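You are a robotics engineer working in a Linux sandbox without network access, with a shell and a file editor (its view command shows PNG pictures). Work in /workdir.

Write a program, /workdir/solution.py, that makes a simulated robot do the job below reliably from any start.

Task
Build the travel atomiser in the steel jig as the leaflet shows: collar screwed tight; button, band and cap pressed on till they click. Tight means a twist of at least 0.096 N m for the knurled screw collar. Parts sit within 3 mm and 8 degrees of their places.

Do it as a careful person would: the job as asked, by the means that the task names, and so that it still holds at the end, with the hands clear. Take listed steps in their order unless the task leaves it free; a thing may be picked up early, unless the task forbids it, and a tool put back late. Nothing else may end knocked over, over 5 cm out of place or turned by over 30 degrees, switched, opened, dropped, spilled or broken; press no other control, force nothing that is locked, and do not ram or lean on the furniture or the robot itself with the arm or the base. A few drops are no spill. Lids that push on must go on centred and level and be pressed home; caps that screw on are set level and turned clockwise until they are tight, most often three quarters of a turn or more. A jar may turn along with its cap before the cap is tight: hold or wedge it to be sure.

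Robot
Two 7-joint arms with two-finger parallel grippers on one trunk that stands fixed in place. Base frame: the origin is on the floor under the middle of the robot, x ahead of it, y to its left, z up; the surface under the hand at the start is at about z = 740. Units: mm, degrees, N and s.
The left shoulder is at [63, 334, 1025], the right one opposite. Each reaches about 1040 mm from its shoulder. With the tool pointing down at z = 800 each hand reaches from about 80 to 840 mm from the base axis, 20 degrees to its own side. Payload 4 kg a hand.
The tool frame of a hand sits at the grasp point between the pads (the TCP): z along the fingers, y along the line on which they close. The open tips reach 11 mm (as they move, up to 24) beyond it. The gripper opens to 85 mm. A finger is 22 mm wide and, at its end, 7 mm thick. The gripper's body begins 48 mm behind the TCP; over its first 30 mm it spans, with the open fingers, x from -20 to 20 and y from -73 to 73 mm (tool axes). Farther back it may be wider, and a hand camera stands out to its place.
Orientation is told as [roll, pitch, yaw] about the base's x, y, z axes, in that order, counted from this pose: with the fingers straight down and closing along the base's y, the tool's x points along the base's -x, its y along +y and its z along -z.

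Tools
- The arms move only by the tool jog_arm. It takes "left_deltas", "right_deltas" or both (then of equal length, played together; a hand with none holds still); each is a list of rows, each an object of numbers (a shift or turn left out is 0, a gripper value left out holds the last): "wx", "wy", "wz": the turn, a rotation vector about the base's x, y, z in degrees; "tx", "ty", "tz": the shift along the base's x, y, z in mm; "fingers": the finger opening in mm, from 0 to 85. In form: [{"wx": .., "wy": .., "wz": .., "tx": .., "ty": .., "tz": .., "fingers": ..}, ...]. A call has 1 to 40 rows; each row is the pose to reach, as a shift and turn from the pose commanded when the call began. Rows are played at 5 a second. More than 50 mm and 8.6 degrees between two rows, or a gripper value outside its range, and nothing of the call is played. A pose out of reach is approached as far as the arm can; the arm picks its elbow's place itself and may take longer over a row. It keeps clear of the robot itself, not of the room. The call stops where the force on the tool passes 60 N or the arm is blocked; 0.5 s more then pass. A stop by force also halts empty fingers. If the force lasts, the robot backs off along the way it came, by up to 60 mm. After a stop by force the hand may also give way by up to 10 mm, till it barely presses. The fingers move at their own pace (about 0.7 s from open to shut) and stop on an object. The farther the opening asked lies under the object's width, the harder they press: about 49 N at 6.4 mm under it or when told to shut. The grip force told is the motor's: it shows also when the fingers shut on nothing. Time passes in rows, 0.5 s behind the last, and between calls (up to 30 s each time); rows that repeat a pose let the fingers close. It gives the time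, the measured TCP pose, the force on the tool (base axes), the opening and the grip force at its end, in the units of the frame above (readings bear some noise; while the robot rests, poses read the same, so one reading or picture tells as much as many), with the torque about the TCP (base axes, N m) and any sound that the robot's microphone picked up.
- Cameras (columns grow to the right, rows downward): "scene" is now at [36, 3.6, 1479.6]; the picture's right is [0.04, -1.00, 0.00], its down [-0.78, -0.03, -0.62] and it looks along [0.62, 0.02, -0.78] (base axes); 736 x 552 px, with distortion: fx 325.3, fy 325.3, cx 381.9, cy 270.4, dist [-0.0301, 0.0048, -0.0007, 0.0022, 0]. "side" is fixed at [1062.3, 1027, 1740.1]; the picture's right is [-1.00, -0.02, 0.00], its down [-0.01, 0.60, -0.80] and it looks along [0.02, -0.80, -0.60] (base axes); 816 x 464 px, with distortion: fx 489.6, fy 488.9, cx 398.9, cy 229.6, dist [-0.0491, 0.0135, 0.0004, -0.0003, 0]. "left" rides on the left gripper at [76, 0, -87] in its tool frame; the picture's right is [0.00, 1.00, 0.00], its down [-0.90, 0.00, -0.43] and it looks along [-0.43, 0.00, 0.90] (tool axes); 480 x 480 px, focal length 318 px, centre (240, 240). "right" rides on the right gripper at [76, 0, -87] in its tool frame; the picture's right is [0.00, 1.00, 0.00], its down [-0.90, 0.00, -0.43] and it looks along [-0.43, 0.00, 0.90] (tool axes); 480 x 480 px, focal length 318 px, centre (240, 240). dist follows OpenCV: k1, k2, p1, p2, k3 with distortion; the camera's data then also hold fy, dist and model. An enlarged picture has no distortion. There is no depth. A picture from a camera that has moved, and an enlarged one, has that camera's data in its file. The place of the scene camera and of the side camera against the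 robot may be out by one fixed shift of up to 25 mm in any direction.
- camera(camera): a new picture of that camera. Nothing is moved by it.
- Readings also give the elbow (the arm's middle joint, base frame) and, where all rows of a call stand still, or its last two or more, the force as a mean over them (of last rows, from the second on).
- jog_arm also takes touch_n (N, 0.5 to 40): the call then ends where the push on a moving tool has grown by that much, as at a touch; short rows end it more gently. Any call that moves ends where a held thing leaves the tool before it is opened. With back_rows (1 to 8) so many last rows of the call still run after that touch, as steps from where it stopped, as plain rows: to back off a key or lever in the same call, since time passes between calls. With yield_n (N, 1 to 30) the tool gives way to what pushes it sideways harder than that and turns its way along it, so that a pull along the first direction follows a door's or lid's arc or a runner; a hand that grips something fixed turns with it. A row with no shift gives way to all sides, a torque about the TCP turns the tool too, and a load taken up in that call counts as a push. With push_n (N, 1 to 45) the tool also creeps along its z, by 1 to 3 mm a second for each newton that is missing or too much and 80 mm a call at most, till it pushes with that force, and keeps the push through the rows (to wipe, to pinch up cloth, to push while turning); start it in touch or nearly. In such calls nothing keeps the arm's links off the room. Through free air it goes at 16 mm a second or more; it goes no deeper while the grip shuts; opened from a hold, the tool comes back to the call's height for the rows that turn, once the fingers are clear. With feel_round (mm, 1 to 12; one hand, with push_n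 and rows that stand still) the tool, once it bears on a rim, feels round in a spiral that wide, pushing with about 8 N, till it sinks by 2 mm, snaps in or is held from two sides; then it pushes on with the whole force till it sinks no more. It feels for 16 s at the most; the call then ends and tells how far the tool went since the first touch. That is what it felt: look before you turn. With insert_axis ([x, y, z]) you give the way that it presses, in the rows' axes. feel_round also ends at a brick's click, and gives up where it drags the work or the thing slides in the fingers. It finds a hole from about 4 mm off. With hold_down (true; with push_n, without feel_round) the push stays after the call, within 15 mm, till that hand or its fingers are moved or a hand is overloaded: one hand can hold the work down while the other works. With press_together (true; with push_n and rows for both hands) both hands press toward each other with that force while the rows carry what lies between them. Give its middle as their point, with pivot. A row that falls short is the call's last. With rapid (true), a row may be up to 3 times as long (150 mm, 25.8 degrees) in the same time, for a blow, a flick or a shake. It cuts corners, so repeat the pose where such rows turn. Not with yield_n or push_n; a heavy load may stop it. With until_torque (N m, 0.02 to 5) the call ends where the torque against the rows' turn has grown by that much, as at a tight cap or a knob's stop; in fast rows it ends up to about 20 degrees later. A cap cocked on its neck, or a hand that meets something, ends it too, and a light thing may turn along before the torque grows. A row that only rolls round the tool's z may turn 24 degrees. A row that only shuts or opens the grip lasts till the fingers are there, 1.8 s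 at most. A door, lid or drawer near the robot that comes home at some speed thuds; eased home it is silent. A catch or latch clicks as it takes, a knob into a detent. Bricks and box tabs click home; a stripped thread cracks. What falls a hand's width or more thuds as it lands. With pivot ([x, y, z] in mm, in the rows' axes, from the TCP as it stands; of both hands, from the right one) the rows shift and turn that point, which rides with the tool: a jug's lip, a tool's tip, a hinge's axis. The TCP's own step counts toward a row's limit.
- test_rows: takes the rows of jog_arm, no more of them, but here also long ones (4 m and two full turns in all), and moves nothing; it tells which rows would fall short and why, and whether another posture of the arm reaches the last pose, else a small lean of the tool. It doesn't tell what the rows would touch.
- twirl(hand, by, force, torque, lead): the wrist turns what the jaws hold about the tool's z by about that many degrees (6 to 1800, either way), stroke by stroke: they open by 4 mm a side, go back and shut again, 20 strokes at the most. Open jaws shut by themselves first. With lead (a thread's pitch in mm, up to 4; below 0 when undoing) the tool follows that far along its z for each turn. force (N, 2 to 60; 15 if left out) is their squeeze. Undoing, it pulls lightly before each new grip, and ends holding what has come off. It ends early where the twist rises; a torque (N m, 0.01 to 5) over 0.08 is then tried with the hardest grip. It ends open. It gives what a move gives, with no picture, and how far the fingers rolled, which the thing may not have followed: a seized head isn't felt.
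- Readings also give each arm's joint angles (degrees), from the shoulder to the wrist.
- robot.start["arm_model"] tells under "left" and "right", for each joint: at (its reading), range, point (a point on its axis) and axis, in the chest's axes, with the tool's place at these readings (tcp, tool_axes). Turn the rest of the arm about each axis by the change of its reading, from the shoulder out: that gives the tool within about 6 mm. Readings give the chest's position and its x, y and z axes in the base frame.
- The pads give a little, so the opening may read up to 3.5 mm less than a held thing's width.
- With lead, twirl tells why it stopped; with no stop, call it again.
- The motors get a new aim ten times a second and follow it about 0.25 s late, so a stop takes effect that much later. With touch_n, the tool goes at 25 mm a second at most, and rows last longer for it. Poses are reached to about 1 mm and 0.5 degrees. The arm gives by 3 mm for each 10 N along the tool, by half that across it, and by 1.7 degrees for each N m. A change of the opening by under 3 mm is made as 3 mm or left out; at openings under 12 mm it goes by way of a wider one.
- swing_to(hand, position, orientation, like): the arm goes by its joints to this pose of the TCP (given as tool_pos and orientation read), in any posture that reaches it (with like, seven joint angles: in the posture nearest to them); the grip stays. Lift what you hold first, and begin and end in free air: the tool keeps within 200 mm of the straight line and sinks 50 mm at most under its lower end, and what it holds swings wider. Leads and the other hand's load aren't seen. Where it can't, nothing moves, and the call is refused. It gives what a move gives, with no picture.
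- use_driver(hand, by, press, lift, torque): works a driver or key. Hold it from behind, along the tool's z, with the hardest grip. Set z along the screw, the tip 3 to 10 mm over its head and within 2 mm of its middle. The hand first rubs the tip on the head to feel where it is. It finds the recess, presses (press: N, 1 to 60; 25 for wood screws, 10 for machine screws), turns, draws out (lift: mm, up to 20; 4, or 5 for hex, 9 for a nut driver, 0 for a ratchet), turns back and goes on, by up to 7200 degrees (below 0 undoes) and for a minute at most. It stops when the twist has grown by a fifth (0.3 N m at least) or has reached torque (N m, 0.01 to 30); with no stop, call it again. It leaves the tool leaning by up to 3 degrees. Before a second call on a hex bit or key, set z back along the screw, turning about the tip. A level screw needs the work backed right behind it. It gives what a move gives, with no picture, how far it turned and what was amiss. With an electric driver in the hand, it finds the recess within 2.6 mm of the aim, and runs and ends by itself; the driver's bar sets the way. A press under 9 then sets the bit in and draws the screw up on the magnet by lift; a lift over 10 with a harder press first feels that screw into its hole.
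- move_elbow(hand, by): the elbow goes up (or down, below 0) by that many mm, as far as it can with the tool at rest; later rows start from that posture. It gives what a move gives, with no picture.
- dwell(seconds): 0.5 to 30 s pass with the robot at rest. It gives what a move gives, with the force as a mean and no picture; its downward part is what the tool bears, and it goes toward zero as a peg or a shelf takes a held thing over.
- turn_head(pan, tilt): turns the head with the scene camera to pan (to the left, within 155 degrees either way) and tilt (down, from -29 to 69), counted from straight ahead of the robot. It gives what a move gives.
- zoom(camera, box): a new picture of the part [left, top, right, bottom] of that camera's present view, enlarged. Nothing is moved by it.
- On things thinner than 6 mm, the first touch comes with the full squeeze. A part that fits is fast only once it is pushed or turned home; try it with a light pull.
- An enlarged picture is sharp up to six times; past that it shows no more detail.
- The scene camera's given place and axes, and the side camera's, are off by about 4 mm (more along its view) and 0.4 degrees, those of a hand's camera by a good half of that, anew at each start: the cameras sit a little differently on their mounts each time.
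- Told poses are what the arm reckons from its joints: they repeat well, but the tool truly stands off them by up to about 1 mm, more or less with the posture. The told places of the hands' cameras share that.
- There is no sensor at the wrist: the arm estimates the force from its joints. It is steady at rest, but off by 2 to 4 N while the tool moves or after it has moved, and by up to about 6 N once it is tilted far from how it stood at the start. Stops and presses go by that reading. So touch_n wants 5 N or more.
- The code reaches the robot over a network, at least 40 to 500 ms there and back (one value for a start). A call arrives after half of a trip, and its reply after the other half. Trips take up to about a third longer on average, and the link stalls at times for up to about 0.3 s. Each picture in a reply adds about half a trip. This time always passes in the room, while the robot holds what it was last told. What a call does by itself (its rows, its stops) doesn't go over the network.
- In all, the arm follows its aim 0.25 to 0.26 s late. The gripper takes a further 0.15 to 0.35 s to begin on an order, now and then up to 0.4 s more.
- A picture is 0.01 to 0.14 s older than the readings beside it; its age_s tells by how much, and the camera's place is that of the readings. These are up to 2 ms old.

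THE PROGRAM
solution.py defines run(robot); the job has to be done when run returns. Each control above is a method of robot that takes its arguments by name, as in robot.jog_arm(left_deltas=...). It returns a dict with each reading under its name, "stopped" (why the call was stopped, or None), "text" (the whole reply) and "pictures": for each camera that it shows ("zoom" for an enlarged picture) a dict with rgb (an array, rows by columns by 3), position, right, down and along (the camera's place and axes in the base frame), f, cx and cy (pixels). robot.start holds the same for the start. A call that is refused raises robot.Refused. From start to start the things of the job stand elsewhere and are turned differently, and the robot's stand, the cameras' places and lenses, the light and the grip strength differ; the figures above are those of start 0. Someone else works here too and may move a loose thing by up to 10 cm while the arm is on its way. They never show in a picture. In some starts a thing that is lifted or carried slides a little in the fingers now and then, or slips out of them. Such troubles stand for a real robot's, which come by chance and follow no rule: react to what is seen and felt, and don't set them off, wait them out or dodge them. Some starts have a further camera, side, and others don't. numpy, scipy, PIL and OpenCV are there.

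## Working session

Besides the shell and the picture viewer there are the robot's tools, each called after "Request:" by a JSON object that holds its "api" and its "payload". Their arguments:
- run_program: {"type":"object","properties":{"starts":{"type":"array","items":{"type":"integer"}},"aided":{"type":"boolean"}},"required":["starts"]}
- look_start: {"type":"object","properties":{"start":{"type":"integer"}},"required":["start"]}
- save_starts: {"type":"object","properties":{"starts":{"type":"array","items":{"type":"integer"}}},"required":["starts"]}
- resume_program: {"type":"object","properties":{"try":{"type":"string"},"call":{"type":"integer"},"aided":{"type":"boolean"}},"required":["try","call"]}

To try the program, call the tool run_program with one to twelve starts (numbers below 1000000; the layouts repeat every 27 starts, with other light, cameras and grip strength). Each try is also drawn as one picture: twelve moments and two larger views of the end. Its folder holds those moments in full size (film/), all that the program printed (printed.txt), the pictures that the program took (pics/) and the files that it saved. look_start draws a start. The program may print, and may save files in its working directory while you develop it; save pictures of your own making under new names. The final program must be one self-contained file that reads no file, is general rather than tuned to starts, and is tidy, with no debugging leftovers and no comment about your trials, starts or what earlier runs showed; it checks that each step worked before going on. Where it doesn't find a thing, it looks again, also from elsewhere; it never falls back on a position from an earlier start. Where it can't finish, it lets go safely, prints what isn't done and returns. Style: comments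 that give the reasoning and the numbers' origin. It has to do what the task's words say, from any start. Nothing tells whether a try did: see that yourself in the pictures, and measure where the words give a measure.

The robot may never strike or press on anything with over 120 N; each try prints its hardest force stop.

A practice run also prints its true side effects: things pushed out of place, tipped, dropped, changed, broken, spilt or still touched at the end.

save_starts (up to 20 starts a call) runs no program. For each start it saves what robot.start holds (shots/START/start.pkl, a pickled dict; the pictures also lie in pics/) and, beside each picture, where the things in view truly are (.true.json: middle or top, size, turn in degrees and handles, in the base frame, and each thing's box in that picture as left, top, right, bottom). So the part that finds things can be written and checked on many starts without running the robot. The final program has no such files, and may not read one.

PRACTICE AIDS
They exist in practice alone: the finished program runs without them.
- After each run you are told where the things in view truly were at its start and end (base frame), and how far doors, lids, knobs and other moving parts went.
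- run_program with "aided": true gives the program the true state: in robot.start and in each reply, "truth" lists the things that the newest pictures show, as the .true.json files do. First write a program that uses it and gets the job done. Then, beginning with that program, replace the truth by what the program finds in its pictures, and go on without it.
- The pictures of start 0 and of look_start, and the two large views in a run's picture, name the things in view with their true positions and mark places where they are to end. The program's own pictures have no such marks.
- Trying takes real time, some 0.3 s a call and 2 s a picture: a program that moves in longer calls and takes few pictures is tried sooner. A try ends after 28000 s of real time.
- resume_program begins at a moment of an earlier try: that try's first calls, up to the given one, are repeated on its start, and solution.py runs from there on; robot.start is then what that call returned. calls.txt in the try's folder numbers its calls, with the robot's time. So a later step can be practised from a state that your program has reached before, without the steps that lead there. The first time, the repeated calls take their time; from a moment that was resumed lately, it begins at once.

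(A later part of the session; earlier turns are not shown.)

```bash
cd /workdir; head -c 29000 src/g_job.py
```

```text
# ---------------------------------------------------------------------------------------------
# The job
# ---------------------------------------------------------------------------------------------

HIGH = 1130.0       # a TCP this high is over the leaflet, whatever the hand holds
TOUCH = 8.0         # N; twice what the force reading is off by on the move
MOST_PUSH = 52.0    # N; a click takes up to 45, and the robot stops at 60
GENTLE_PUSH = 20.0  # N; for a part that merely sticks on its way down
TIGHT = 0.13        # N m; what is asked, and 0.035 for the reading's error
PATIENCE = 4        # mishaps with one part before the job is given up


class Job:
    def __init__(self, robot):
        self.robot = robot
        self.arms = [Arm(robot, side) for side in ("left", "right")]
        self.bench = None
        self.done = []      # the parts that are home, and were seen to be
        self.surveys = 0

    @property
    def clicks(self):
        return sum(arm.clicks for arm in self.arms)

    # ----- Getting about -----

    def withdraw(self, arm, goal):
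        """Goes straight up and then, by the joints, to a pose high over the table."""
        up = shift(max(HIGH - arm.aim[2, 3], 0) * Z) @ arm.aim
        if not arm.play(arm.within_reach(line(arm.aim, up, 150))) and arm.pose[2, 3] < HIGH - 60:
            raise Trouble(f"the {arm.side} arm cannot rise")
        arm.swing_to(goal)

    def follow_route(self, arm, goal, fingers):
        for path in routes(self.bench, arm, goal)[:3]:
            if arm.can_follow(path):
                if not arm.play(path + [goal], fingers):
                    raise Trouble(f"the {arm.side} arm was stopped on its way")
                return True
        return False

    def park(self, arm):
        goal = frame(turn(140 * arm.sign * Z) @ DOWN, (430, 560 * arm.sign, HIGH + 20))
        if norm(arm.pose[:3, 3] - goal[:3, 3]) > 20 and not (self.bench and self.follow_route(arm, goal, None)):
            self.withdraw(arm, goal)

    def travel(self, arm, goal, fingers=None):
        """Takes one hand to a pose in free air, with the other out of its way. The fingers
        close to the given opening as it sets out, but open to it only once it is there."""
        self.park(self.arms[self.arms[0] is arm])
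        narrower = fingers if fingers is not None and fingers < arm.opening else None
        if not self.follow_route(arm, goal, narrower):
            log("   no route", arm.side, arm.joints, arm.posture(arm.aim)[2:], arm.posture(goal)[2:])  #D
            self.withdraw(arm, arm.within_reach([shift(max(HIGH - goal[2, 3], 0) * Z) @ goal], REACH - 30)[0])
            if not self.follow_route(arm, goal, narrower):
                raise Trouble(f"the {arm.side} arm finds no way to where it is needed")
        arm.move_exactly(goal, fingers=fingers)

    def feel_to(self, arm, goal, touch=TOUCH):
        """Goes slowly to the goal until something is in the way, and returns how far short it fell."""
        way = unit(goal[:3, 3] - arm.aim[:3, 3])
        arm.move(goal, 25, touch_n=touch)
        return (goal[:3, 3] - arm.pose[:3, 3]) @ way

    def nearest_arm(self, point):
        return min(self.arms, key=lambda arm: norm(point - arm.shoulder))

    # ----- Finding things -----

    def get_bearings(self):
        """Finds the board and the leaflet from high above, and the cameras' true places on the hands."""
        views, pads = [], {}
        for x, y, azimuth in ((600, 170, 0), (520, 230, 25), (660, 150, -25)):
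            for arm in self.arms:
                side = np.array([1, arm.sign, 1])
                self.withdraw(arm, looking(side * (x, y, 1250), side * (640, 170, TABLE), azimuth * arm.sign))
                arm.set_fingers(WIDE_OPEN)
                views.append(look(arm))
                if arm not in pads and (seen := find_pads(look(arm, with_hand=True))):
                    pads[arm] = seen
            board, board_support = find_board(views)
            leaflet, leaflet_support = find_leaflet(board, views)
            log("bearings", board_support, leaflet_support, len(pads), board[:3, 3], heading(board))  #D
            # In a pair of pictures the true board gets 900 mm of support and more, the leaflet 450.
            if len(pads) == 2 and board_support > 300 * len(views) and leaflet_support > 120 * len(views):
                break
        else:
            raise Trouble("the board with the jig and the leaflet were not found")
        self.bench = Bench(board, leaflet)
        views += self.tour()
        self.bench.board = calibrate(board, views, list(pads.values()))
        self.bench.leaflet, _ = find_leaflet(self.bench.board, views)
        log("board", self.bench.board[:3, 3], heading(self.bench.board), [a.mount[:3, 3] for a in self.arms])  #D
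        find_parts(self.bench, views)
        show_parts(self.bench, views)  #D

    def tour(self):
        """Pictures of each half of the board, and of the table round it, from three sides.
        Each further tour looks from other sides, and every third one farther out."""
        views, out = [], 150 + 40 * (self.surveys % 3)
        for arm in self.arms:
            half = arm.sign * np.sign(self.bench.board[1, 1])
            points = place(self.bench.board, grid([-160, -35, 90], half * (out + np.array([-150, 0, 150])), [0]))
            for azimuth in np.array([100, 0, -100]) * arm.sign + 50 * self.surveys:
                self.travel(arm, viewpoint(self.bench, arm, points, Z + 0.36 * spin(azimuth)[:3, 0], 200 + out), WIDE_OPEN)
                views.append(look(arm))
        self.surveys += 1
        return views

    def survey(self):
        """Looks the whole bench over again, since something is not where it was thought to be."""
        bench, views = self.bench, self.tour()
        board, share, _ = fit(BOARD, bench.board, views, [3, 3, 0, 0, 0, 1], (3.0, 2.0, 1.0, 0.6))
        log("survey: board", share, board[:3, 3] - bench.board[:3, 3])  #D
        if share < 0.3:
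            board = fit(BOARD, find_board(views)[0], views, [3, 3, 3, 0, 0, 1], (3.0, 2.0, 1.0, 0.6)).pose
        bench.board = board
        bench.leaflet, _ = find_leaflet(board, views)
        find_parts(bench, views)
        show_parts(bench, views)  #D

    def close_views(self, arm, part, pose):
        """Two enlarged pictures of a part from opposite sides; of one that lies, toward its two ends."""
        middle, axis = place(pose, part.solid.middle), pose[:3, 2]
        level = unit(axis * [1, 1, 0] if abs(axis[2]) < 0.8 else np.cross(Z, middle - arm.shoulder))
        views = []
        for side in sorted((level, -level), key=lambda side: -side @ (arm.pose @ HAND_CAMERA)[:3, 3]):
            self.travel(arm, viewpoint(self.bench, arm, place(pose, part.sketch.hull), Z + 0.7 * side, 190, part), WIDE_OPEN)
            views.append(look(arm, middle, max(part.solid.radius + 15, 42)))
        return views

    def examine(self, arm, part):
        """Makes sure of a part from close by: that it is there, exactly where, and which way up."""
        bench, pose = self.bench, self.bench.pose_of(part)
        views = self.close_views(arm, part, pose)
        bench.forget(part)
        near, others, doubt = np.arange(-15, 16, 2.5), bench.things(), [3, 3, 3, 6, 6, 6]
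        fits = [best_fit(part, guess, grid(near, near, near, [0], [0], [0]), views, doubt, others=others)
                for guess in ([pose] if part.either_way_up else [pose, pose @ part.upside_down])]
        if max(seen.share for seen in fits) < SURE:
            fits += [fit(part.solid, guess, views, doubt, others=others) for level in (True, False)
                     for guess in search(bench, part, [place(pose, part.solid.middle)], views, level)]
        seen = max(fits, key=lambda seen: has_its_colour(part, seen.pose, views) * (seen.share + 0.04 * (seen is fits[0])))
        bench.note(part, seen.pose)
        log("   examine %.2f of" % seen.share, 100 * np.array([f.share for f in fits[:4]]).round(2), "moved", place(seen.pose, part.solid.middle) - place(pose, part.solid.middle), "tilt %.1f" % angle(seen.pose[:3, 2], Z), off(part, seen.pose), *(["IN", bench.built[part][:3, 3] - part.seat * Z, "%.1f" % wrap(heading(bench.built[part]), 90)] if part in bench.built else []))  #D
        keep("examine_" + part.name, views, [(part.solid, seen.pose)])  #D
        # In the jig, the edges of the other parts can bear out up to half of one that is missing.
        if seen.share < (0.55 if part in bench.built else FAINT) or not has_its_colour(part, seen.pose, views):
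            bench.forget(part)
            bench.mistaken.append((part, pose))
            raise Trouble(f"the {part.name} is not where it was expected")
        for other, at in bench.loose.items():
            if other is not part and views[0].shows(place(at, other.solid.middle)):
                seen = fit(other.solid, at, views, [2, 2, 2, 3, 3, 3], others=bench.things(but=other))
                if seen.share > PLAIN and seen.in_sight > 150:
                    bench.loose[other] = seen.pose

    def measure_stack(self, arm, upto):
        """Measures the jig and the parts in it up to the given one, from where the hand is now,
        so that what the arm is off by in this posture drops out."""
        bench = self.bench
        view = look(arm, place(bench.jig, (bench.stack_top + JIG.top) / 2 * Z), 70)
        held = [(arm.part.solid, arm.pose @ arm.part_pose)] if arm.part else []
        seen = fit(JIG, bench.jig, [view], [2, 2, 0.3, 0, 0, 1.5], others=bench.things()[1:] + held)
        log("   jig %.2f %.0f" % seen[1:], seen.pose[:3, 3] - bench.jig[:3, 3], "%.1f" % wrap(heading(seen.pose) - heading(bench.jig)))  #D
        if seen.in_sight > 100:
            if seen.share < 0.35:
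                raise Trouble("the jig is not where it was")
            bench.board = seen.pose @ inv(JIG_ON_BOARD)
        for part in list(bench.built)[:PARTS.index(upto) + 1] if upto else []:
            # A part has 0.7 mm and 2.5 degrees of play on its guide.
            expected = bench.jig @ bench.built[part]
            guide = bench.guide_of(part)[1]
            expected[:2, 3] = (expected[:2, 3] + guide[:2, 3]) / 2
            seen = fit(part.solid, expected, [view], [0.6, 0.6, 0, 0, 0, 2.0], (1.0, 0.7, 0.5, 0.4),
                       others=bench.fixtures(but=part) + held)
            bench.built[part] = inv(bench.jig) @ (seen.pose if seen.share > 0.35 else expected)
            log("      %s %.2f %.0f" % (part.name, *seen[1:]), bench.built[part][:3, 3] - part.seat * Z, "%.1f" % wrap(heading(bench.built[part]), 90))  #D
        keep("stack", [view], bench.fixtures())  #D

    def measure_held(self, arm):
        """Measures how the part sits in the fingers. It can shift along the pads, most likely the
        way that it hung when lifted, and turn about the line between them, but hardly in any other way."""
        part, tool = arm.part, arm.pose
        if arm.width < arm.opening + 0.8:
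            arm.part = None
            raise Trouble(f"the {part.name} is no longer between the fingers")
        view = look(arm, place(tool @ arm.part_pose, part.solid.middle), max(part.solid.radius + 10, 28), with_hand=True)
        squashed = np.diag([1, min((arm.width + 0.5) / part.width, 1) if part is SEAL else 1, 1, 1])
        lifted = arm.origin @ inv(arm.part_pose)
        down = -way_out(lifted) @ lifted[:3, :3]
        axes = np.stack([np.cross(Y, down), Y, down], 1)
        slides = grid(np.arange(-8, 9, 2), [0], np.arange(-10, 31, 2), [0], np.arange(-40, 41, 5), [0])
        slides = slides[under_pads(part, inv(nudged(arm.part_pose, slides, part.solid.middle, axes)))[1].any(1)]
        seen = best_fit(part, tool @ squashed @ arm.part_pose, slides, [view], [1, 0.3, 2.5, 1, 5, 1],
                        tool[:3, :3] @ axes, self.bench.fixtures(but=part))
        pose = inv(tool @ squashed) @ seen.pose
        pose = frame(Rotation.from_matrix(pose[:3, :3]).as_matrix(), pose[:3, 3])
        log("   held %.2f %.0f" % seen[1:], place(pose, part.solid.middle) - place(arm.part_pose, part.solid.middle), turn_between(arm.part_pose, pose), "w", arm.width, off(part, tool @ pose))  #D
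        keep("held_" + part.name, [view], [(part.solid, seen.pose)])  #D
        if seen.share > 0.3 and under_pads(part, inv(pose))[1].any():
            arm.part_pose = pose

    # ----- Moving parts -----

    def take(self, part, plan):
        arm, bench = plan.arm, self.bench
        tool = plan.start @ plan.grasp
        lift = shift(lift_for(part) * way_out(tool))
        self.travel(arm, lift @ tool, plan.width + 2 * PLAY)
        view = look(arm, place(plan.start, part.solid.middle), max(part.solid.radius + 15, 42))
        seen = fit(part.solid, plan.start, [view], [1, 1, 0.4, 0.7, 0.7, 1.5], (1.0, 0.7, 0.5, 0.4), others=bench.things(but=part))
        log("   hover %.2f %.0f" % seen[1:], place(seen.pose, part.solid.middle) - place(plan.start, part.solid.middle))  #D
        keep("hover_" + part.name, [view], [(part.solid, seen.pose)])  #D
        if seen.in_sight > 40:
            if seen.share < 0.3:
                raise Trouble(f"the {part.name} is no longer where it was")
            tool = seen.pose @ plan.grasp
        short = self.feel_to(arm, tool)
        if arm.stopped and short < 2.5:     # the tips found the ground a little early
            tool = shift((short + 1) * way_out(tool)) @ tool
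            arm.move_exactly(tool)
        elif arm.stopped:
            arm.move(lift @ tool, 100)
            raise Trouble(f"the fingers met something {short:.0f} mm short of the {part.name}")
        arm.set_fingers(plan.width - part.squeeze)
        log("   grip short %.1f w %.1f" % (short, arm.width), arm.force)  #D
        if not arm.opening + 0.8 < arm.width < plan.width + 2:
            width = arm.width
            self.let_go(arm, plan.width, lift)
            raise Trouble(f"the fingers closed to {width:.0f} mm, which is not the {part.name}'s width")
        arm.part, arm.part_pose, arm.origin = part, inv(plan.grasp), plan.start
        bench.forget(part)
        if not arm.move(lift @ tool, 25, touch_n=20):
            raise Trouble(f"the {part.name} does not come free")

    def let_go(self, arm, width, lift):
        arm.part = None
        arm.set_fingers(width + 2 * PLAY)
        arm.move(lift @ arm.aim, 100)

    def fits_there(self, arm, pose, lift):
        """Whether the hand, as it holds its part now, can bring it to within 1.5 mm of a pose."""
        tool = shift(1.5 * Z) @ pose @ inv(arm.part_pose)
        return np.isfinite(reach_costs(self.bench, arm, tool[None], hand_balls(arm.width), lift, self.bench.things(but=arm.part))[0])

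    def set_down(self, arm, width, goal):
        """Sets the held part down at a pose, by touch, and lets go of it."""
        part, tool = arm.part, goal @ inv(arm.part_pose)
        lift = shift(lift_for(part) * way_out(tool))
        self.travel(arm, lift @ tool)
        self.measure_held(arm)
        if self.fits_there(arm, goal, lift_for(part)):
            tool = goal @ inv(arm.part_pose)
        arm.move_exactly(lift @ tool)
        short = self.feel_to(arm, shift(-2 * way_out(tool)) @ tool)
        log("   set down short %.1f" % short, arm.force)  #D
        self.bench.note(part, arm.pose @ arm.part_pose)
        self.let_go(arm, width, lift)

    def move_aside(self, part, plan):
        show_plan(part, plan, "aside")  #D
        self.take(part, plan)
        self.set_down(plan.arm, plan.width, plan.goal)

    def make_room(self, part):
        """Moves away a loose part that keeps the hands from the given one."""
        bench = self.bench
        for other in sorted(set(bench.loose) - {part}, key=lambda other: norm(bench.loose[other][:3, 3] - bench.loose[part][:3, 3]))[:3]:
            at = bench.loose.pop(other)
            helps = any(np.isfinite(plan(bench, self.arms, part).cost) for plan in (plan_into_jig, plan_aside))
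            bench.loose[other] = at
            if helps:
                self.examine(self.nearest_arm(at[:3, 3]), other)
                if np.isfinite((plan := plan_aside(bench, self.arms, other)).cost):
                    return self.move_aside(other, plan)
        raise Trouble(f"there is no way to take hold of the {part.name}")

    def bring(self, part, detours):
        """Takes a loose part into the jig. If it lies too badly for that, it is set down better
        instead, but less readily with each such detour."""
        plan = plan_into_jig(self.bench, self.arms, part)
        show_plan(part, plan, "jig")  #D
        if plan.cost > HANDLING + 1.5:
            aside = plan_aside(self.bench, self.arms, part)
            if aside.cost + 2 * detours < plan.cost:
                return self.move_aside(part, aside)
        if not np.isfinite(plan.cost):
            return self.make_room(part)
        self.take(part, plan)
        self.set_in(part, plan)

    def set_in(self, part, plan):
        """Lowers the held part onto its guide. Where it catches, it tries a little to each side."""
        arm, bench = plan.arm, self.bench
        above = shift(headroom(bench, part) * Z)
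        self.travel(arm, lookout(bench, arm, shift(10 * Z) @ above @ plan.goal @ inv(arm.part_pose)))
        self.measure_stack(arm, part.guide)
        self.measure_held(arm)
        goal = bench.resting_pose(part, plan.goal)
        # The parts stand loosely in each other. Once this one is on, it draws them back to the jig's axis.
        centring = shift((bench.jig[:3, 3] - goal[:3, 3]) * [1, 1, 0])
        entry = shift(max(part.slide - 2.5, 3) * Z)
        if not self.fits_there(arm, goal, headroom(bench, part)):
            raise Trouble(f"the {part.name} has shifted too far in the fingers")
        arm.move_exactly(above @ goal @ inv(arm.part_pose))
        bench.built[part] = inv(bench.jig) @ goal       # should it slip now, it will most likely fall in
        for x, y, yaw in NUDGES:
            tool = goal @ shift((x, y, 0)) @ spin(yaw * part.solid.square) @ inv(arm.part_pose)
            if x or y:
                arm.move_exactly(shift((arm.pose[2, 3] + 4 - tool[2, 3]) * Z) @ tool, 25)
            arm.play(line(arm.aim, entry @ tool, 25) + line(entry @ tool, shift(-1.5 * Z) @ centring @ tool, 25), touch_n=TOUCH)
            short = arm.pose[2, 3] - tool[2, 3]
            log("   in short %.1f" % short, (x, y, yaw), arm.force, "w", arm.width, off(part))  #D
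            if short > 0.7 * part.slide:
                self.measure_held(arm)
                short = (arm.pose @ arm.part_pose)[2, 3] - goal[2, 3]
            if short <= 0.7 * part.slide:       # from here it finds its own way, or else it is pushed
                bench.built[part] = inv(bench.jig) @ centring @ goal
                return self.let_go(arm, plan.width, shift(lift_in_jig(bench, part) * Z))
        arm.move(above @ goal @ inv(arm.part_pose), 25)
        bench.forget(part)
        raise Trouble(f"the {part.name} does not go in; it stops {short:.0f} mm short")

    # ----- Making parts fast -----

    def press_home(self, part, most):
        """Presses on the part until it clicks, with the given force at most."""
        bench, plan = self.bench, plan_press(self.bench, self.arms, part)
        show_plan(part, plan, "press")  #D
        if not np.isfinite(plan.cost):
            raise Trouble(f"no hand can press on the {part.name}")
        arm, lift = plan.arm, shift((bench.stack_top - bench.built[part][2, 3] - part.solid.top + 30) * Z)
        self.travel(arm, lift @ bench.jig @ bench.built[part] @ plan.grasp, plan.width)
        self.measure_stack(arm, part)
        tool = bench.jig @ bench.built[part] @ plan.grasp
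        arm.move_exactly(lift @ tool)
        clicks, unloaded = arm.clicks, arm.force
        seated = tool[2, 3] - bench.built[part][2, 3] + part.seat
        short = self.feel_to(arm, shift(-2 * Z) @ tool)
        # The arm gives about 1 mm to a newton along the push, and skews sideways as it does,
        # which would tip the parts. So the push grows in steps, and each step takes out the skew.
        while arm.clicks == clicks and short < 6 and (force := arm.force - unloaded)[2] < most - 3:
            log("      press", force, "z %.1f" % (arm.pose[2, 3] - tool[2, 3]), (arm.pose[:2, 3] - tool[:2, 3]))  #D
            step = shift([*np.clip(tool[:2, 3] - arm.pose[:2, 3] + force[:2] / 10, -1.5, 1.5), -3]) @ arm.aim
            if arm.pose[2, 3] < seated - 6 or not arm.play([step, step]):
                break
        log("   pressed short %.1f" % short, arm.force - unloaded, arm.clicks - clicks, off(part))  #D
        arm.move(lift @ tool, 60)

    def screw_tight(self):
        """Turns the collar clockwise, stroke by stroke, until it takes the twist asked for.

        The tool turns about the collar's axis, not its own, as it may have to lean. The pads slip
        before the thread can strip. The twist is the change of the torque reading as the fingers
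        open, since the reading itself drifts by as much as is to be measured.
        """
        bench, plan = self.bench, plan_stroke(self.bench, self.arms)
        show_plan(COLLAR, plan, "screw")  #D
        if not np.isfinite(plan.cost):
            raise Trouble("no hand can turn the collar")
        arm, lift = plan.arm, shift(lift_for(COLLAR) * Z)

        def tool(degrees, height):
            return bench.jig @ shift([*bench.built[COLLAR][:2, 3], height]) @ plan.start @ spin(-degrees) @ plan.grasp

        def torque():
            lever = arm.pose[:3, 3] - place(bench.jig @ bench.built[COLLAR], np.zeros(3))
            return (arm.torque + np.cross(lever / 1000, arm.force))[2]

        height = np.clip(bench.built[COLLAR][2, 3], COLLAR.seat, COLLAR.seat + COLLAR.proud)
        self.travel(arm, lift @ tool(0, height), plan.width + 2 * PLAY)
        self.measure_stack(arm, COLLAR)
        if self.feel_to(arm, tool(0, height)) > 2.5:
            arm.move(lift @ tool(0, height), 60)
            raise Trouble("the fingers met something on their way to the collar")
        sinking, squeeze, twists = THREAD_PITCH * STROKE / 360, 2.5, [0.0]
        shares = np.linspace(0, 1, STROKE // 8 + 1)
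        for stroke in range(20):
            lower = max(height - sinking, COLLAR.seat)
            turning = [tool(s * STROKE, height + s * (lower - height) - 1) for s in shares]
            turned_well = arm.play([turning[0], *turning, turning[-1]], plan.width - squeeze)
            loaded, height, width = torque(), lower, arm.width
            force = arm.force  #D
            arm.set_fingers(plan.width + 2 * PLAY)
            twists.append((loaded - torque()) * (height == COLLAR.seat))
            log("      stroke %d twist %.3f (%.3f) w %.1f sq %.1f" % (stroke, loaded - torque(), loaded, width, squeeze), force - arm.force, off(COLLAR))  #D
            if not turned_well or width < plan.width - squeeze + 0.3 or sorted(twists)[-2] > TIGHT:
                break
            if height == COLLAR.seat and twists[-1] < 1.2 * TIGHT:      # the pads slip too soon
                squeeze = min(squeeze + 1, COLLAR.squeeze)
            arm.play([tool(s * STROKE, height) for s in shares[::-1]] + [tool(0, height)])
        tight = sorted(twists)[-2] > TIGHT
        if tight:       # the twist has taken the parts to the end of their play; turn them back to its middle
            arm.set_fingers(plan.width - squeeze)
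            arm.move(tool(STROKE - 5, height), 20)
        bench.built[COLLAR][2, 3] = height
        self.let_go(arm, plan.width, lift)
        return tight

    # ----- The whole -----

    def advance(self, part, tally):
        """Looks at a part and does the next thing that it needs. Returns whether it needs nothing more."""
        bench = self.bench
        if bench.pose_of(part) is None:
            bench.mistaken = [wrong for wrong in bench.mistaken if wrong[0] is not part]    # perhaps too hastily
            raise Trouble(f"the {part.name} was not found")
        at = bench.pose_of(part)[:3, 3]
        if part in bench.built:
            arm = min(self.arms, key=lambda arm: norm(arm.pose[:3, 3] - at))
        else:
            arm = plan_into_jig(bench, self.arms, part).arm or self.nearest_arm(at)
        self.examine(arm, part)
        high = bench.built[part][2, 3] - part.seat if part in bench.built else np.inf
        fast = tally["fast"] or (part.proud and self.clicks > tally["clicks"] and part is not COLLAR)
        if abs(high) < 2 and (fast or not part.proud):
            bench.built[part] = frame(turn(heading(bench.built[part]) * Z), (*bench.built[part][:2, 3], part.seat))
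            return True
        if part in bench.built and (high < 0 - 2 or (high > part.proud + 2 and tally["pushed"])):
            bench.loose[part] = bench.jig @ bench.built.pop(part)   # it has to come out again
        if part in bench.loose:
            tally["clicks"], tally["fast"], tally["pushed"] = self.clicks, False, False
            tally["detours"] += 1
            self.bring(part, tally["detours"] - 1)
        elif high > part.proud + 2:
            tally["pushed"] = True
            self.press_home(part, GENTLE_PUSH)
        elif part is COLLAR:
            tally["fast"] = self.screw_tight()
        else:
            self.press_home(part, MOST_PUSH)
        return False

    def fit_part(self, part):
        """Brings one part home, whatever happens to it on the way."""
        tally, mishaps, upset = Counter(clicks=self.clicks), 0, False
        for _ in range(3 * PATIENCE):
            log("==", part.name, mishaps, clock(self))  #D
            try:
                if upset:
                    self.put_back()
                    if part not in self.bench.built:
                        self.survey()
                upset = False
                if self.advance(part, tally):
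                    return
            except (Trouble, self.robot.Refused) as trouble:
                print(f"At the {part.name}: {trouble}.")
                mishaps, upset = mishaps + 1, True
                if mishaps == PATIENCE:
                    break
        raise Trouble(f"the {part.name} could not be fitted")

    def put_back(self):
        """Whatever a hand still holds goes back to where it came from."""
        for arm in self.arms:
            if arm.part:
                self.bench.forget(arm.part)
                self.set_down(arm, arm.width + 3, arm.origin)

    def clear_away(self):
        """Lets go of everything and takes the hands out of the way, as far as that can be done."""
        for step in (self.put_back, *(partial(self.park, arm) for arm in self.arms)):
            try:
                step()
            except (Trouble, self.robot.Refused) as trouble:
                print(f"While clearing away: {trouble}.")

    def work(self):
        if not resume(self):  #D
            self.get_bearings()  #D
        # self.get_bearings()  #F
        for part in PARTS[len(self.done):]:
            self.fit_part(part)
            self.done.append(part)


# Shifts (mm) and turns (degrees) to try where a part catches. The lead-ins are 1.2 mm wide or more.
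NUDGES = [(0, 0, 0), (1.2, 0, 0), (-1.2, 0, 0), (0, 1.2, 2.5), (0, -1.2, -2.5),
          (1.6, 1.6, 0), (-1.6, -1.6, 0), (-1.6, 1.6, -2.5), (1.6, -1.6, 2.5)]
THREAD_PITCH = 2.0


def run(robot):
    job = Job(robot)
    try:
        job.work()
    except (Trouble, robot.Refused) as trouble:
        print(f"Stopped: {trouble}.")
    job.clear_away()
    missing = [part.name for part in PARTS if part not in job.done]
    print(f"Not done: {', '.join(missing)}." if missing else "The atomiser is built.")
```

```bash
cd /workdir; ls dev tmp runs | head -150; cat dev/build.py; cat dev/ed.py; cat dev/data.py; cat tmp/t1.py; cat dev/lg.sh
```

```text
dev:
build.py
data.py
ed.py
explib.py
fitjig.py
fitpads.py
fitparts.py
g0.py
handrect.py
lg.sh
log.py
mont.py
mount8.pkl
nolog.py
rect.py
sol.py
x1.py
x2.py
xlib.py

runs:
003_start8
004_start8
005_start8
006_start8
007_start8
008_start8
009_start8
010_start8
011_start8
012_start8
013_start8
014_start8
015_start8
016_start8
017_start8
018_start8
019_start8
020_start8
021_start8
022_start0
022_start7
023_start0
023_start1
023_start11
023_start12
023_start15
023_start17
023_start18
023_start2
023_start24
023_start3
023_start7
023_start8
024_start0
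024_start3
025_start1
025_start11
025_start12
025_start18
025_start2
025_start7

tmp:
a.png
a.py
b.png
b.py
c.png
c.py
c1.py
c_k003_survey.jpg
c_k004_survey.jpg
c_k031_examine_neck_seal.jpg
c_k035_held_neck_seal.jpg
c_k036_check_neck_seal.jpg
c_k037_check_neck_seal.jpg
c_k048_survey.jpg
c_k049_survey.jpg
cal.pkl
d.py
d1.txt
e.py
e1.py
e2.py
e3.py
e4.py
left.png
loose0.pkl
loose1.pkl
loose11.pkl
loose12.pkl
loose15.pkl
loose18.pkl
loose2.pkl
loose24.pkl
loose3.pkl
loose7.pkl
loose8.pkl
m.jpg
m.png
m0.png
m15.png
o.png
o1
o2
p1.py
p2.py
right.png
s1.txt
s2.txt
stress.py
t1.py
import sys,glob,re
src=''.join(open(f).read() for f in sorted(glob.glob('/workdir/src/*.py')))
final='--final' in sys.argv
open('/workdir/dev/sol.py','w').write(src+open('/workdir/dev/nolog.py').read())
if final: src=''.join(re.sub(r'# (.*)  #F$',r'\1',l) for l in src.splitlines(True) if not l.rstrip().endswith('#D'))
else:
    src+=open('/workdir/dev/log.py').read()
    for f in sys.argv[1:]: src+='\n\n'+(open(f).read() if f.endswith('.py') else 'RESUME = %r\n'%('/workdir/'+f))
open('/workdir/solution.py','w').write(src)
def sub(f,a,b,n=1):
    f='/workdir/src/'+{'a':'a_geometry','b':'b_things','c':'c_arm','d':'d_views','e':'e_bench','f':'f_plan','g':'g_job'}[f]+'.py' if len(f)==1 else f
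    s=open(f).read(); assert a in s,(f,a); open(f,'w').write(s.replace(a,b,n))
def between(f,a,b,new):
    f='/workdir/src/'+{'a':'a_geometry','b':'b_things','c':'c_arm','d':'d_views','e':'e_bench','f':'f_plan','g':'g_job'}[f]+'.py' if len(f)==1 else f
    s=open(f).read(); i=s.index(a); j=s.index(b,i) if b else len(s); open(f,'w').write(s[:i]+new+s[j:])
import pickle,glob,sys,time,json,re
sys.path.insert(0,'/workdir/dev')
from sol import *
from mont import mont
np.set_printoptions(precision=2,suppress=True,linewidth=170)
KEY={'case':CASE,'vial':VIAL,'seal':SEAL,'pump':PUMP,'collar':COLLAR,'button':BUTTON,'sleeve':SLEEVE,'band':BAND,'cap':CAP}
_View=View
def View(pic,arm,with_hand=False):
    arm.pose=frame(Rotation.from_matrix(np.stack([pic['right'],pic['down'],pic['along']],1)).as_matrix(),pic['position'])@inv(HAND_CAMERA)
    return _View(pic,arm,with_hand)
def kept(run,pat):
    out=[]
    for d in pickle.load(open(f'/workdir/runs/{run}/views.pkl','rb')):
        if re.search(pat,d['tag']):
            a=FakeArm(d['side']); a.mount=d['mount']; a.width=d['width']; a.pose=d['told']@inv(HAND_CAMERA)
            v=_View(dict(f=d['f'],cx=d['centre'][0]+.5,cy=d['centre'][1]+.5,rgb=cv2.imdecode(d['png'],1)),a,d['with_hand']); v.tag=d['tag']; v.poses=d['poses']; v.call=d['call']; out.append(v)
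    return out
def state(run,call=None):
    fs=sorted(glob.glob(f'/workdir/runs/{run}/state_*.pkl'),key=lambda f:int(f.split('_')[-1][:-4]))
    st=pickle.load(open([f for f in fs if call is None or int(f.split('_')[-1][:-4])<=call][-1],'rb')); N={p.name:p for p in PARTS}
    b=Bench(st['board'],st['leaflet']); b.loose={N[n]:T for n,T in st['loose'].items()}; b.built={N[n]:T for n,T in st['built'].items()}
    class R: start=pickle.load(open('/workdir/shots/0/start.pkl','rb'))
    arms=[Arm(R,'left'),Arm(R,'right')]
    for a,d in zip(arms,st['arms']): a.__dict__.update(d); a.part=N.get(a.part)
    return b,arms
class FakeArm:
    def __init__(s,side): s.side=side; s.mount=np.eye(4); s.camera=HAND_CAMERA; s.width=85.2; s.sign=1 if side=='left' else -1
def starts(): return sorted({int(f.split('start')[1].split('/')[0]) for f in glob.glob('/workdir/runs/*/survey.pkl') if '022_' not in f})
def load(s):
    D=pickle.load(open(sorted(glob.glob(f'/workdir/runs/*_start{s}/survey.pkl'))[-1],'rb'))
    arms={h:FakeArm(h) for h in('left','right')}
    over=[View(d['pic'],arms[d['side']]) for d in D['data'] if d['tag']=='over']
    sur=[View(d['pic'],arms[d['side']]) for d in D['data'] if d['tag']=='survey']
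    jig=[View(d['jig'],arms[d['side']]) for d in D['data'] if 'jig' in d]
    return arms,over,sur,jig,D['truth'],D
def overlay(v,items,sc=2,box=None):
    im=cv2.resize(v.rgb[:,:,::-1],None,fx=sc,fy=sc,interpolation=cv2.INTER_CUBIC)
    for k,(shape,T) in enumerate(items):
        vis=shape.in_sight(place(inv(T),v.eye))
        for u in (v.pixel(place(T,shape.points[vis]))+.5)*sc-.5:
            if abs(u).max()<5000: cv2.circle(im,tuple(np.round(u*8).astype(int).tolist()),6,[(255,255,0),(255,0,255),(0,0,255),(255,0,0)][k%4],-1,cv2.LINE_AA,3)
    if box is not None:
        c=v.pixel(box[0])*sc; h=box[1]*v.scale(box[0])*sc; z=160/h
        im=cv2.warpAffine(im,np.array([[z,0,160-z*c[0]],[0,z,160-z*c[1]]]),(320,320),flags=cv2.INTER_AREA)
    return im
def pads_of(arms,D):
    return [find_pads(View(next(d for d in D['data'] if d['side']==h)['pic'],arms[h],True)) for h in arms]
def bench_of(s):
    arms,over,sur,jig,truth,D=load(s); B,m,L=pickle.load(open('/workdir/tmp/cal.pkl','rb'))[s]
    for h in arms: arms[h].mount=m[h]
    return Bench(B,L),over,sur,truth,D,arms
def err(part,T,t):
    return norm(place(T,part.solid.middle)-t['centre']),angle(T[:3,2],Z)
import sys; sys.path.insert(0,"/workdir/dev")
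from data import *
def up(b): b.board[2,3]+=0.8; return b
# cocked seals: close views
for run,pat,call in (('025_start7','check_neck',200),('025_start1','check_neck',200),('025_start18','check_neck',200),('025_start2','check_neck',320)):
    vs=kept(run,pat)[:2]; b,arms=state(run,vs[0].call); up(b); b.forget(SEAL); t=time.time()
    pose=b.jig@shift(87*Z); near=np.arange(-15,16,2.5); doubt=[3,3,3,6,6,6]
    fits=[best_fit(SEAL,g,grid(near,near,near,[0],[0],[0]),vs,doubt,others=b.things()) for g in (pose,pose@SEAL.upside_down)]
    fits+=[fit(SEAL.solid,g,vs,doubt,others=b.things()) for level in (True,False) for g in search(b,SEAL,[pose[:3,3]],vs,level)]
    print(run,[('%.2f t%.0f z%.0f %d'%(f.share,angle(f.pose[:3,2],Z),place(f.pose,SEAL.solid.middle)[2],has_its_colour(SEAL,f.pose,vs))) for f in fits],'%.0fs'%(time.time()-t))
# survey with cocked seal
vs=kept('025_start12','survey')[8:14]; b,arms=state('025_start12',229); up(b); b.forget(SEAL); t=time.time(); find_parts(b,vs)
print({p.name:(place(T,p.solid.middle).round(),round(angle(T[:3,2],Z))) for p,T in b.loose.items()},time.time()-t)
# first surveys from scratch
for run in ('025_start1','025_start18','025_start7'):
    vs=kept(run,'survey')[:8]; b,arms=state(run,60); up(b); old=dict(b.loose); b.loose={}; b.built={}; t=time.time(); find_parts(b,vs)
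    print(run,{p.name:round(float(norm(place(T,p.solid.middle)-place(old[p],p.solid.middle))),1) for p,T in b.loose.items() if p in old},len(b.loose),'%.0fs'%(time.time()-t))
    for p in PARTS[:4]: b.loose.pop(p); b.built[p]=shift(p.seat*Z)
    b.loose.pop(COLLAR); b.built[COLLAR]=shift((1,-1,91)); t=time.time(); pl=plan_stroke(b,arms); print('   stroke',pl.cost,pitch_of(pl.grasp),pl.grasp[:3,3],time.time()-t)
for run in ('025_start2','025_start11','025_start12'):
    b,arms=state(run,60); up(b)
    for p in PARTS[:5]: b.forget(p); b.built[p]=shift(p.seat*Z)
    b.built[COLLAR]=shift((1,-2,91)); pl=plan_stroke(b,arms); print(run,'stroke',pl.cost,pitch_of(pl.grasp),pl.grasp[:3,3])
    for p in PARTS[5:]:
        b.forget(p); b.built[p]=shift((p.seat+p.proud)*Z); pl=plan_press(b,arms,p); print('    press',p.name,round(pl.cost,1),pitch_of(pl.grasp))
#!/bin/bash
# lg.sh run start [from-regex] [lines]
f=$(ls -d /workdir/runs/$1_start$2)/log.txt
grep -v "camera off" $f | sed -E "s/\"(left|right) joints allow[^\"]*\"(, )?//; s/np.float64\(([^)]*)\)/\1/g; s/\(.{4,5} hand\): the force on the tool changed.*/touch/" | grep -v "jog_arm \[\]" | grep -v "swing_to \[\]" | sed -n "/${3:-.}/,\$p" | head -${4:-400} | cut -c1-${5:-150} | tr -s ' '
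```

```bash
cd /workdir; nproc; free -g
```

```text
2
               total        used        free      shared  buff/cache   available
Mem:               3           0           3           0           0           3
Swap:              0           0           0
```

```bash
cd /workdir; cat dev/log.py; cat dev/nolog.py; cat truth.txt | head -60
```

```text
import os, time, traceback, pickle
np.set_printoptions(precision=1, suppress=True, linewidth=200)
_KEY = {'case': CASE, 'vial': VIAL, 'seal': SEAL, 'pump': PUMP, 'collar': COLLAR, 'button': BUTTON, 'sleeve': SLEEVE, 'band': BAND, 'cap': CAP}
_LOG = open('log.txt', 'w'); _S = {'n': 0, 'truth': {}, 'calls': 0, 't': 0, 't0': time.time(), 'views': []}
_print = print
def log(*a): _print(*a, file=_LOG, flush=True)
def print(*a): _print(*a); log('!!', *a)
RESUME = None
def resume(job):
    if not RESUME: return False
    st = pickle.load(open(RESUME, 'rb')); N = {p.name: p for p in PARTS}
    job.bench = b = Bench(st['board'], st['leaflet']); job.surveys = st['surveys']; _S['calls'] = st['calls']
    b.loose = {N[n]: T for n, T in st['loose'].items()}; b.built = {N[n]: T for n, T in st['built'].items()}; job.done = [N[n] for n in st['done']]
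    for a, d in zip(job.arms, st['arms']): a.__dict__.update(d); a.part = N.get(a.part)
    return True
def clock(job):
    if job:
        b = job.bench
        pickle.dump(dict(board=b.board, leaflet=b.leaflet, surveys=job.surveys, calls=_S['calls'], loose={p.name: T for p, T in b.loose.items()}, built={p.name: T for p, T in b.built.items()}, done=[p.name for p in job.done],
                         arms=[{**{k: v for k, v in a.__dict__.items() if k != 'robot'}, 'part': a.part and a.part.name} for a in job.arms]), open('state_%d.pkl' % _S['calls'], 'wb'))
    return 'call %d t %.0f real %.0f cpu %.0f' % (_S['calls'], _S['t'], time.time() - _S['t0'], time.process_time())
def off(part, pose=None):
    t = _S['truth'].get(part.name.split()[-1])
    if not t: return ''
    if pose is None: return 'TRUE %s %s tilt %s' % (t['centre'][:2], t['foot_top_z'], t['tilt'])
    return 'ERR %s tilt %s' % (place(pose, part.solid.middle) - t['centre'], t['tilt'])
def _overlay(v, items):
    im = v.rgb[:, :, ::-1].copy()
    for k, (shape, T) in enumerate(items):
        vis = shape.in_sight(place(inv(T), v.eye))
        for u in v.pixel(place(T, shape.points[vis])):
            if abs(u).max() < 5000: cv2.circle(im, tuple(np.round(u * 8).astype(int).tolist()), 6, [(255, 255, 0), (255, 0, 255), (0, 0, 255), (255, 0, 0)][k % 4], -1, cv2.LINE_AA, 3)
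    return im
def keep(name, views, items):
    for v in views:
        _S['n'] += 1; tag = 'k%03d_%s' % (_S['n'], name.replace(' ', '_'))
        cv2.imwrite(tag + '.jpg', _overlay(v, items))
        _S['views'].append(dict(tag=tag, call=getattr(v, 'call', None), told=v.told, f=v.f, centre=v.centre, side=v.arm.side, mount=v.arm.mount, width=v.width, with_hand=v.with_hand,
                                png=cv2.imencode('.png', v.rgb)[1], poses=[T for _, T in items]))
def show_parts(bench, views):
    log('parts', ' | '.join('%s %s t%.0f %s' % (p.name, place(T, p.solid.middle).round(), angle(T[:3, 2], Z), off(p, T)) for p, T in bench.loose.items()), 'MISSING', [p.name for p in PARTS if p not in bench.loose and p not in bench.built])
    keep('survey', views, bench.things())
def show_plan(part, plan, tag):
    log('   plan', tag, part.name, '%.1f' % plan.cost, *([] if plan.arm is None else [plan.arm.side, 'w %.0f pitch %.0f' % (plan.width, angle(plan.grasp[:3, 2], -Z)), plan.grasp[:3, 3]]))
class Spy:
    def __init__(s, r):
        s.r = r; s.start = dict(r.start); RESUME and s.start.setdefault('arm_model', pickle.load(open('/workdir/shots/0/start.pkl', 'rb'))['arm_model']); s.Refused = r.Refused; s.note(r.start)
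    def note(s, rep, name=''):
        for t in rep.get('truth', []) or []: _S['truth'][t['name'].split()[-1]] = t
        _S['t'] = rep.get('t', _S['t'])
        known = ('t:', 'left_', 'right_', 'chest', 'head')
        extra = [l[:170] for l in rep['text'].split('\n') if not l.startswith(known) and 'joints allow' not in l]
        if extra and (name in ('jog_arm', 'swing_to') or 'fall short' in rep['text']): log('      > %d' % _S['calls'], name, extra)
        return rep
    def __getattr__(s, n):
        f = getattr(s.r, n)
        def call(*a, **k):
            _S['calls'] += 1
            return s.note(f(*a, **k), n)
        return call
_look = look
def look(arm, *a, **k):
    v = _look(arm, *a, **k); v.call = _S['calls']
    return v
_run = run
def run(robot):
    try: _run(Spy(robot))
    except Exception: log(traceback.format_exc()); _print('CRASH', traceback.format_exc()[-400:])
    log('end', clock(None)); pickle.dump(_S['views'], open('views.pkl', 'wb'))

def log(*a): pass
def keep(*a,**k): pass
def off(*a): return ''
resume=show_parts=show_plan=clock=log
--- 0 [509.0, 346.8, 1028.0] [448.8, -100.2, 1092.8] [0.0, 0.0, 0.0] [0.0, 0.0, 0.0] ['scene', 'right', 'left', 'side']
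   atomiser leaflet             [387.0, 105.0, 873.0] [420.0, 193.0, 265.0] 92.0 0 [740.0, 1005.0] 
   atomiser parts board         [655.0, 90.0, 777.0] [440.0, 220.0, 74.0] 90.0 0 [740.0, 814.0] 
   atomiser pump                [610.0, 260.0, 795.0] [16.0, 16.0, 79.0] 90.0 0 [756.0, 835.0] 
   copper trim band             [604.0, -226.0, 744.0] [37.0, 37.0, 9.0] -87.0 0 [740.0, 749.0] 
   knurled screw collar         [683.0, 331.0, 749.0] [22.0, 23.0, 18.0] -153.0 0 [740.0, 758.0] 
   leather case sleeve          [522.0, 126.0, 763.0] [36.0, 36.0, 33.0] -138.0 28 [740.0, 786.0] 
   neck seal                    [715.0, -10.0, 764.0] [15.0, 15.0, 10.0] 90.0 0 [759.0, 769.0] 
   spray button                 [627.0, 326.0, 747.0] [14.0, 14.0, 14.0] 152.0 0 [740.0, 754.0] 
   square atomiser case         [573.0, -62.0, 783.0] [34.0, 34.0, 62.0] 63.0 0 [752.0, 814.0] 
   square refill vial           [569.0, 190.0, 792.0] [23.0, 23.0, 80.0] -162.0 0 [752.0, 832.0] 
   steel atomiser jig           [685.0, 90.0, 764.0] [90.0, 90.0, 24.0] 90.0 0 [752.0, 776.0] 
   tall atomiser cap            [569.0, 269.0, 769.0] [34.0, 34.0, 63.0] 53.0 90 [752.0, 786.0] 
--- 1 [506.5, 195.6, 1027.3] [501.2, -210.0, 1013.7] [0.0, 0.0, 0.0] [0.0, 0.0, 0.0] ['scene', 'right', 'left', 'side']
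   atomiser leaflet             [382.0, 32.0, 873.0] [420.0, 193.0, 265.0] 89.0 0 [740.0, 1005.0] 
   atomiser parts board         [655.0, -10.0, 777.0] [440.0, 220.0, 74.0] 90.0 0 [740.0, 814.0] 
   atomiser pump                [610.0, 160.0, 795.0] [16.0, 16.0, 79.0] 90.0 0 [756.0, 835.0] 
   copper trim band             [715.0, -180.0, 756.0] [37.0, 37.0, 9.0] 90.0 0 [752.0, 761.0] 
   knurled screw collar         [677.0, 246.0, 749.0] [22.0, 23.0, 18.0] 5.0 0 [740.0, 758.0] 
   leather case sleeve          [522.0, -146.0, 763.0] [36.0, 36.0, 33.0] 141.0 16 [740.0, 785.0] 
   neck seal                    [715.0, -110.0, 764.0] [15.0, 15.0, 10.0] 90.0 0 [759.0, 769.0] 
   spray button                 [689.0, 197.0, 759.0] [14.0, 14.0, 14.0] 108.0 0 [752.0, 766.0] 
   square atomiser case         [663.0, -111.0, 783.0] [34.0, 34.0, 62.0] 1.0 0 [752.0, 814.0] 
   square refill vial           [564.0, -46.0, 792.0] [23.0, 23.0, 80.0] -71.0 0 [752.0, 832.0] 
   steel atomiser jig           [685.0, -10.0, 764.0] [90.0, 90.0, 24.0] 90.0 0 [752.0, 776.0] 
   tall atomiser cap            [663.0, 75.0, 769.0] [34.0, 34.0, 63.0] -1.0 90 [752.0, 786.0] 
--- 2 [497.2, 219.8, 1041.1] [400.9, -225.0, 1103.9] [0.0, -0.1, 0.1] [0.1, -0.1, 0.0] ['scene', 'right', 'left', 'side']
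   atomiser leaflet             [390.0, -10.0, 873.0] [420.0, 193.0, 265.0] 90.0 0 [740.0, 1005.0] 
   atomiser parts board         [655.0, -10.0, 777.0] [440.0, 220.0, 74.0] 90.0 0 [740.0, 814.0] 
   atomiser pump                [610.0, 160.0, 795.0] [16.0, 16.0, 79.0] 90.0 0 [756.0, 835.0] 
   copper trim band             [635.0, -273.0, 744.0] [37.0, 37.0, 9.0] -41.0 0 [740.0, 749.0] 
   knurled screw collar         [650.0, 235.0, 751.0] [22.0, 23.0, 18.0] -38.0 90 [740.0, 762.0] 
   leather case sleeve          [521.0, -99.0, 762.0] [36.0, 36.0, 33.0] -115.0 24 [740.0, 784.0] 
   neck seal                    [715.0, -110.0, 764.0] [15.0, 15.0, 10.0] 90.0 0 [759.0, 769.0] 
   spray button                 [572.0, 223.0, 747.0] [14.0, 14.0, 14.0] -172.0 0 [740.0, 754.0] 
   square atomiser case         [578.0, -170.0, 783.0] [34.0, 34.0, 62.0] -3.0 0 [752.0, 814.0] 
   square refill vial           [552.0, 108.0, 792.0] [23.0, 23.0, 80.0] -120.0 0 [752.0, 832.0] 
   steel atomiser jig           [685.0, -10.0, 764.0] [90.0, 90.0, 24.0] 90.0 0 [752.0, 776.0] 
   tall atomiser cap            [628.0, 84.0, 769.0] [34.0, 34.0, 63.0] 2.0 90 [752.0, 786.0] 
--- 3 [536.6, 88.4, 1007.6] [474.6, -385.5, 1051.4] [0.1, -0.1, 0.2] [0.0, -0.1, 0.1] ['scene', 'right', 'left', 'side']
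   atomiser leaflet             [386.0, -110.0, 873.0] [420.0, 193.0, 265.0] 91.0 0 [740.0, 1005.0] 
   atomiser parts board         [655.0, -110.0, 777.0] [440.0, 220.0, 74.0] 90.0 0 [740.0, 814.0] 
   atomiser pump                [610.0, 60.0, 795.0] [16.0, 16.0, 79.0] 90.0 0 [756.0, 835.0] 
   copper trim band             [619.0, -394.0, 744.0] [37.0, 37.0, 9.0] -152.0 0 [740.0, 749.0] 
   knurled screw collar         [573.0, 130.0, 749.0] [22.0, 23.0, 18.0] -12.0 0 [740.0, 758.0] 
   leather case sleeve          [562.0, 32.0, 768.0] [36.0, 36.0, 33.0] 2.0 0 [752.0, 785.0] 
   neck seal                    [715.0, -210.0, 764.0] [15.0, 15.0, 10.0] 90.0 0 [759.0, 769.0] 
   spray button                 [676.0, -247.0, 759.0] [14.0, 14.0, 14.0] 92.0 0 [752.0, 766.0] 
   square atomiser case         [520.0, -237.0, 771.0] [34.0, 34.0, 62.0] -7.0 0 [740.0, 802.0] 
   square refill vial           [528.0, -306.0, 780.0] [23.0, 23.0, 80.0] -96.0 0 [740.0, 820.0] 
   steel atomiser jig           [685.0, -110.0, 764.0] [90.0, 90.0, 24.0] 90.0 0 [752.0, 776.0] 
   tall atomiser cap            [596.0, -215.0, 769.0] [34.0, 34.0, 63.0] 6.0 90 [752.0, 786.0] 
--- 4 [435.4, 147.2, 1077.4] [438.9, -138.0, 1067.0] [0.0, 0.0, 0.0] [0.1, -0.1, 0.0] ['scene', 'right', 'left', 'side']
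   atomiser leaflet             [380.0, -7.0, 873.0] [420.0, 193.0, 265.0] 90.0 0 [740.0, 1005.0] 
   atomiser parts board         [655.0, 40.0, 777.0] [440.0, 220.0, 74.0] 90.0 0 [740.0, 814.0] 
   atomiser pump                [610.0, 210.0, 795.0] [16.0, 16.0, 79.0] 90.0 0 [756.0, 835.0] 
   copper trim band             [701.0, -262.0, 744.0] [37.0, 37.0, 9.0] 175.0 0 [740.0, 749.0] 
   knurled screw collar         [674.0, 230.0, 761.0] [22.0, 23.0, 18.0] 59.0 0 [752.0, 770.0] 
   leather case sleeve          [665.0, -50.0, 768.0] [36.0, 36.0, 33.0] -13.0 0 [752.0, 785.0] 
   neck seal                    [715.0, -60.0, 764.0] [15.0, 15.0, 10.0] 90.0 0 [759.0, 769.0] 
```

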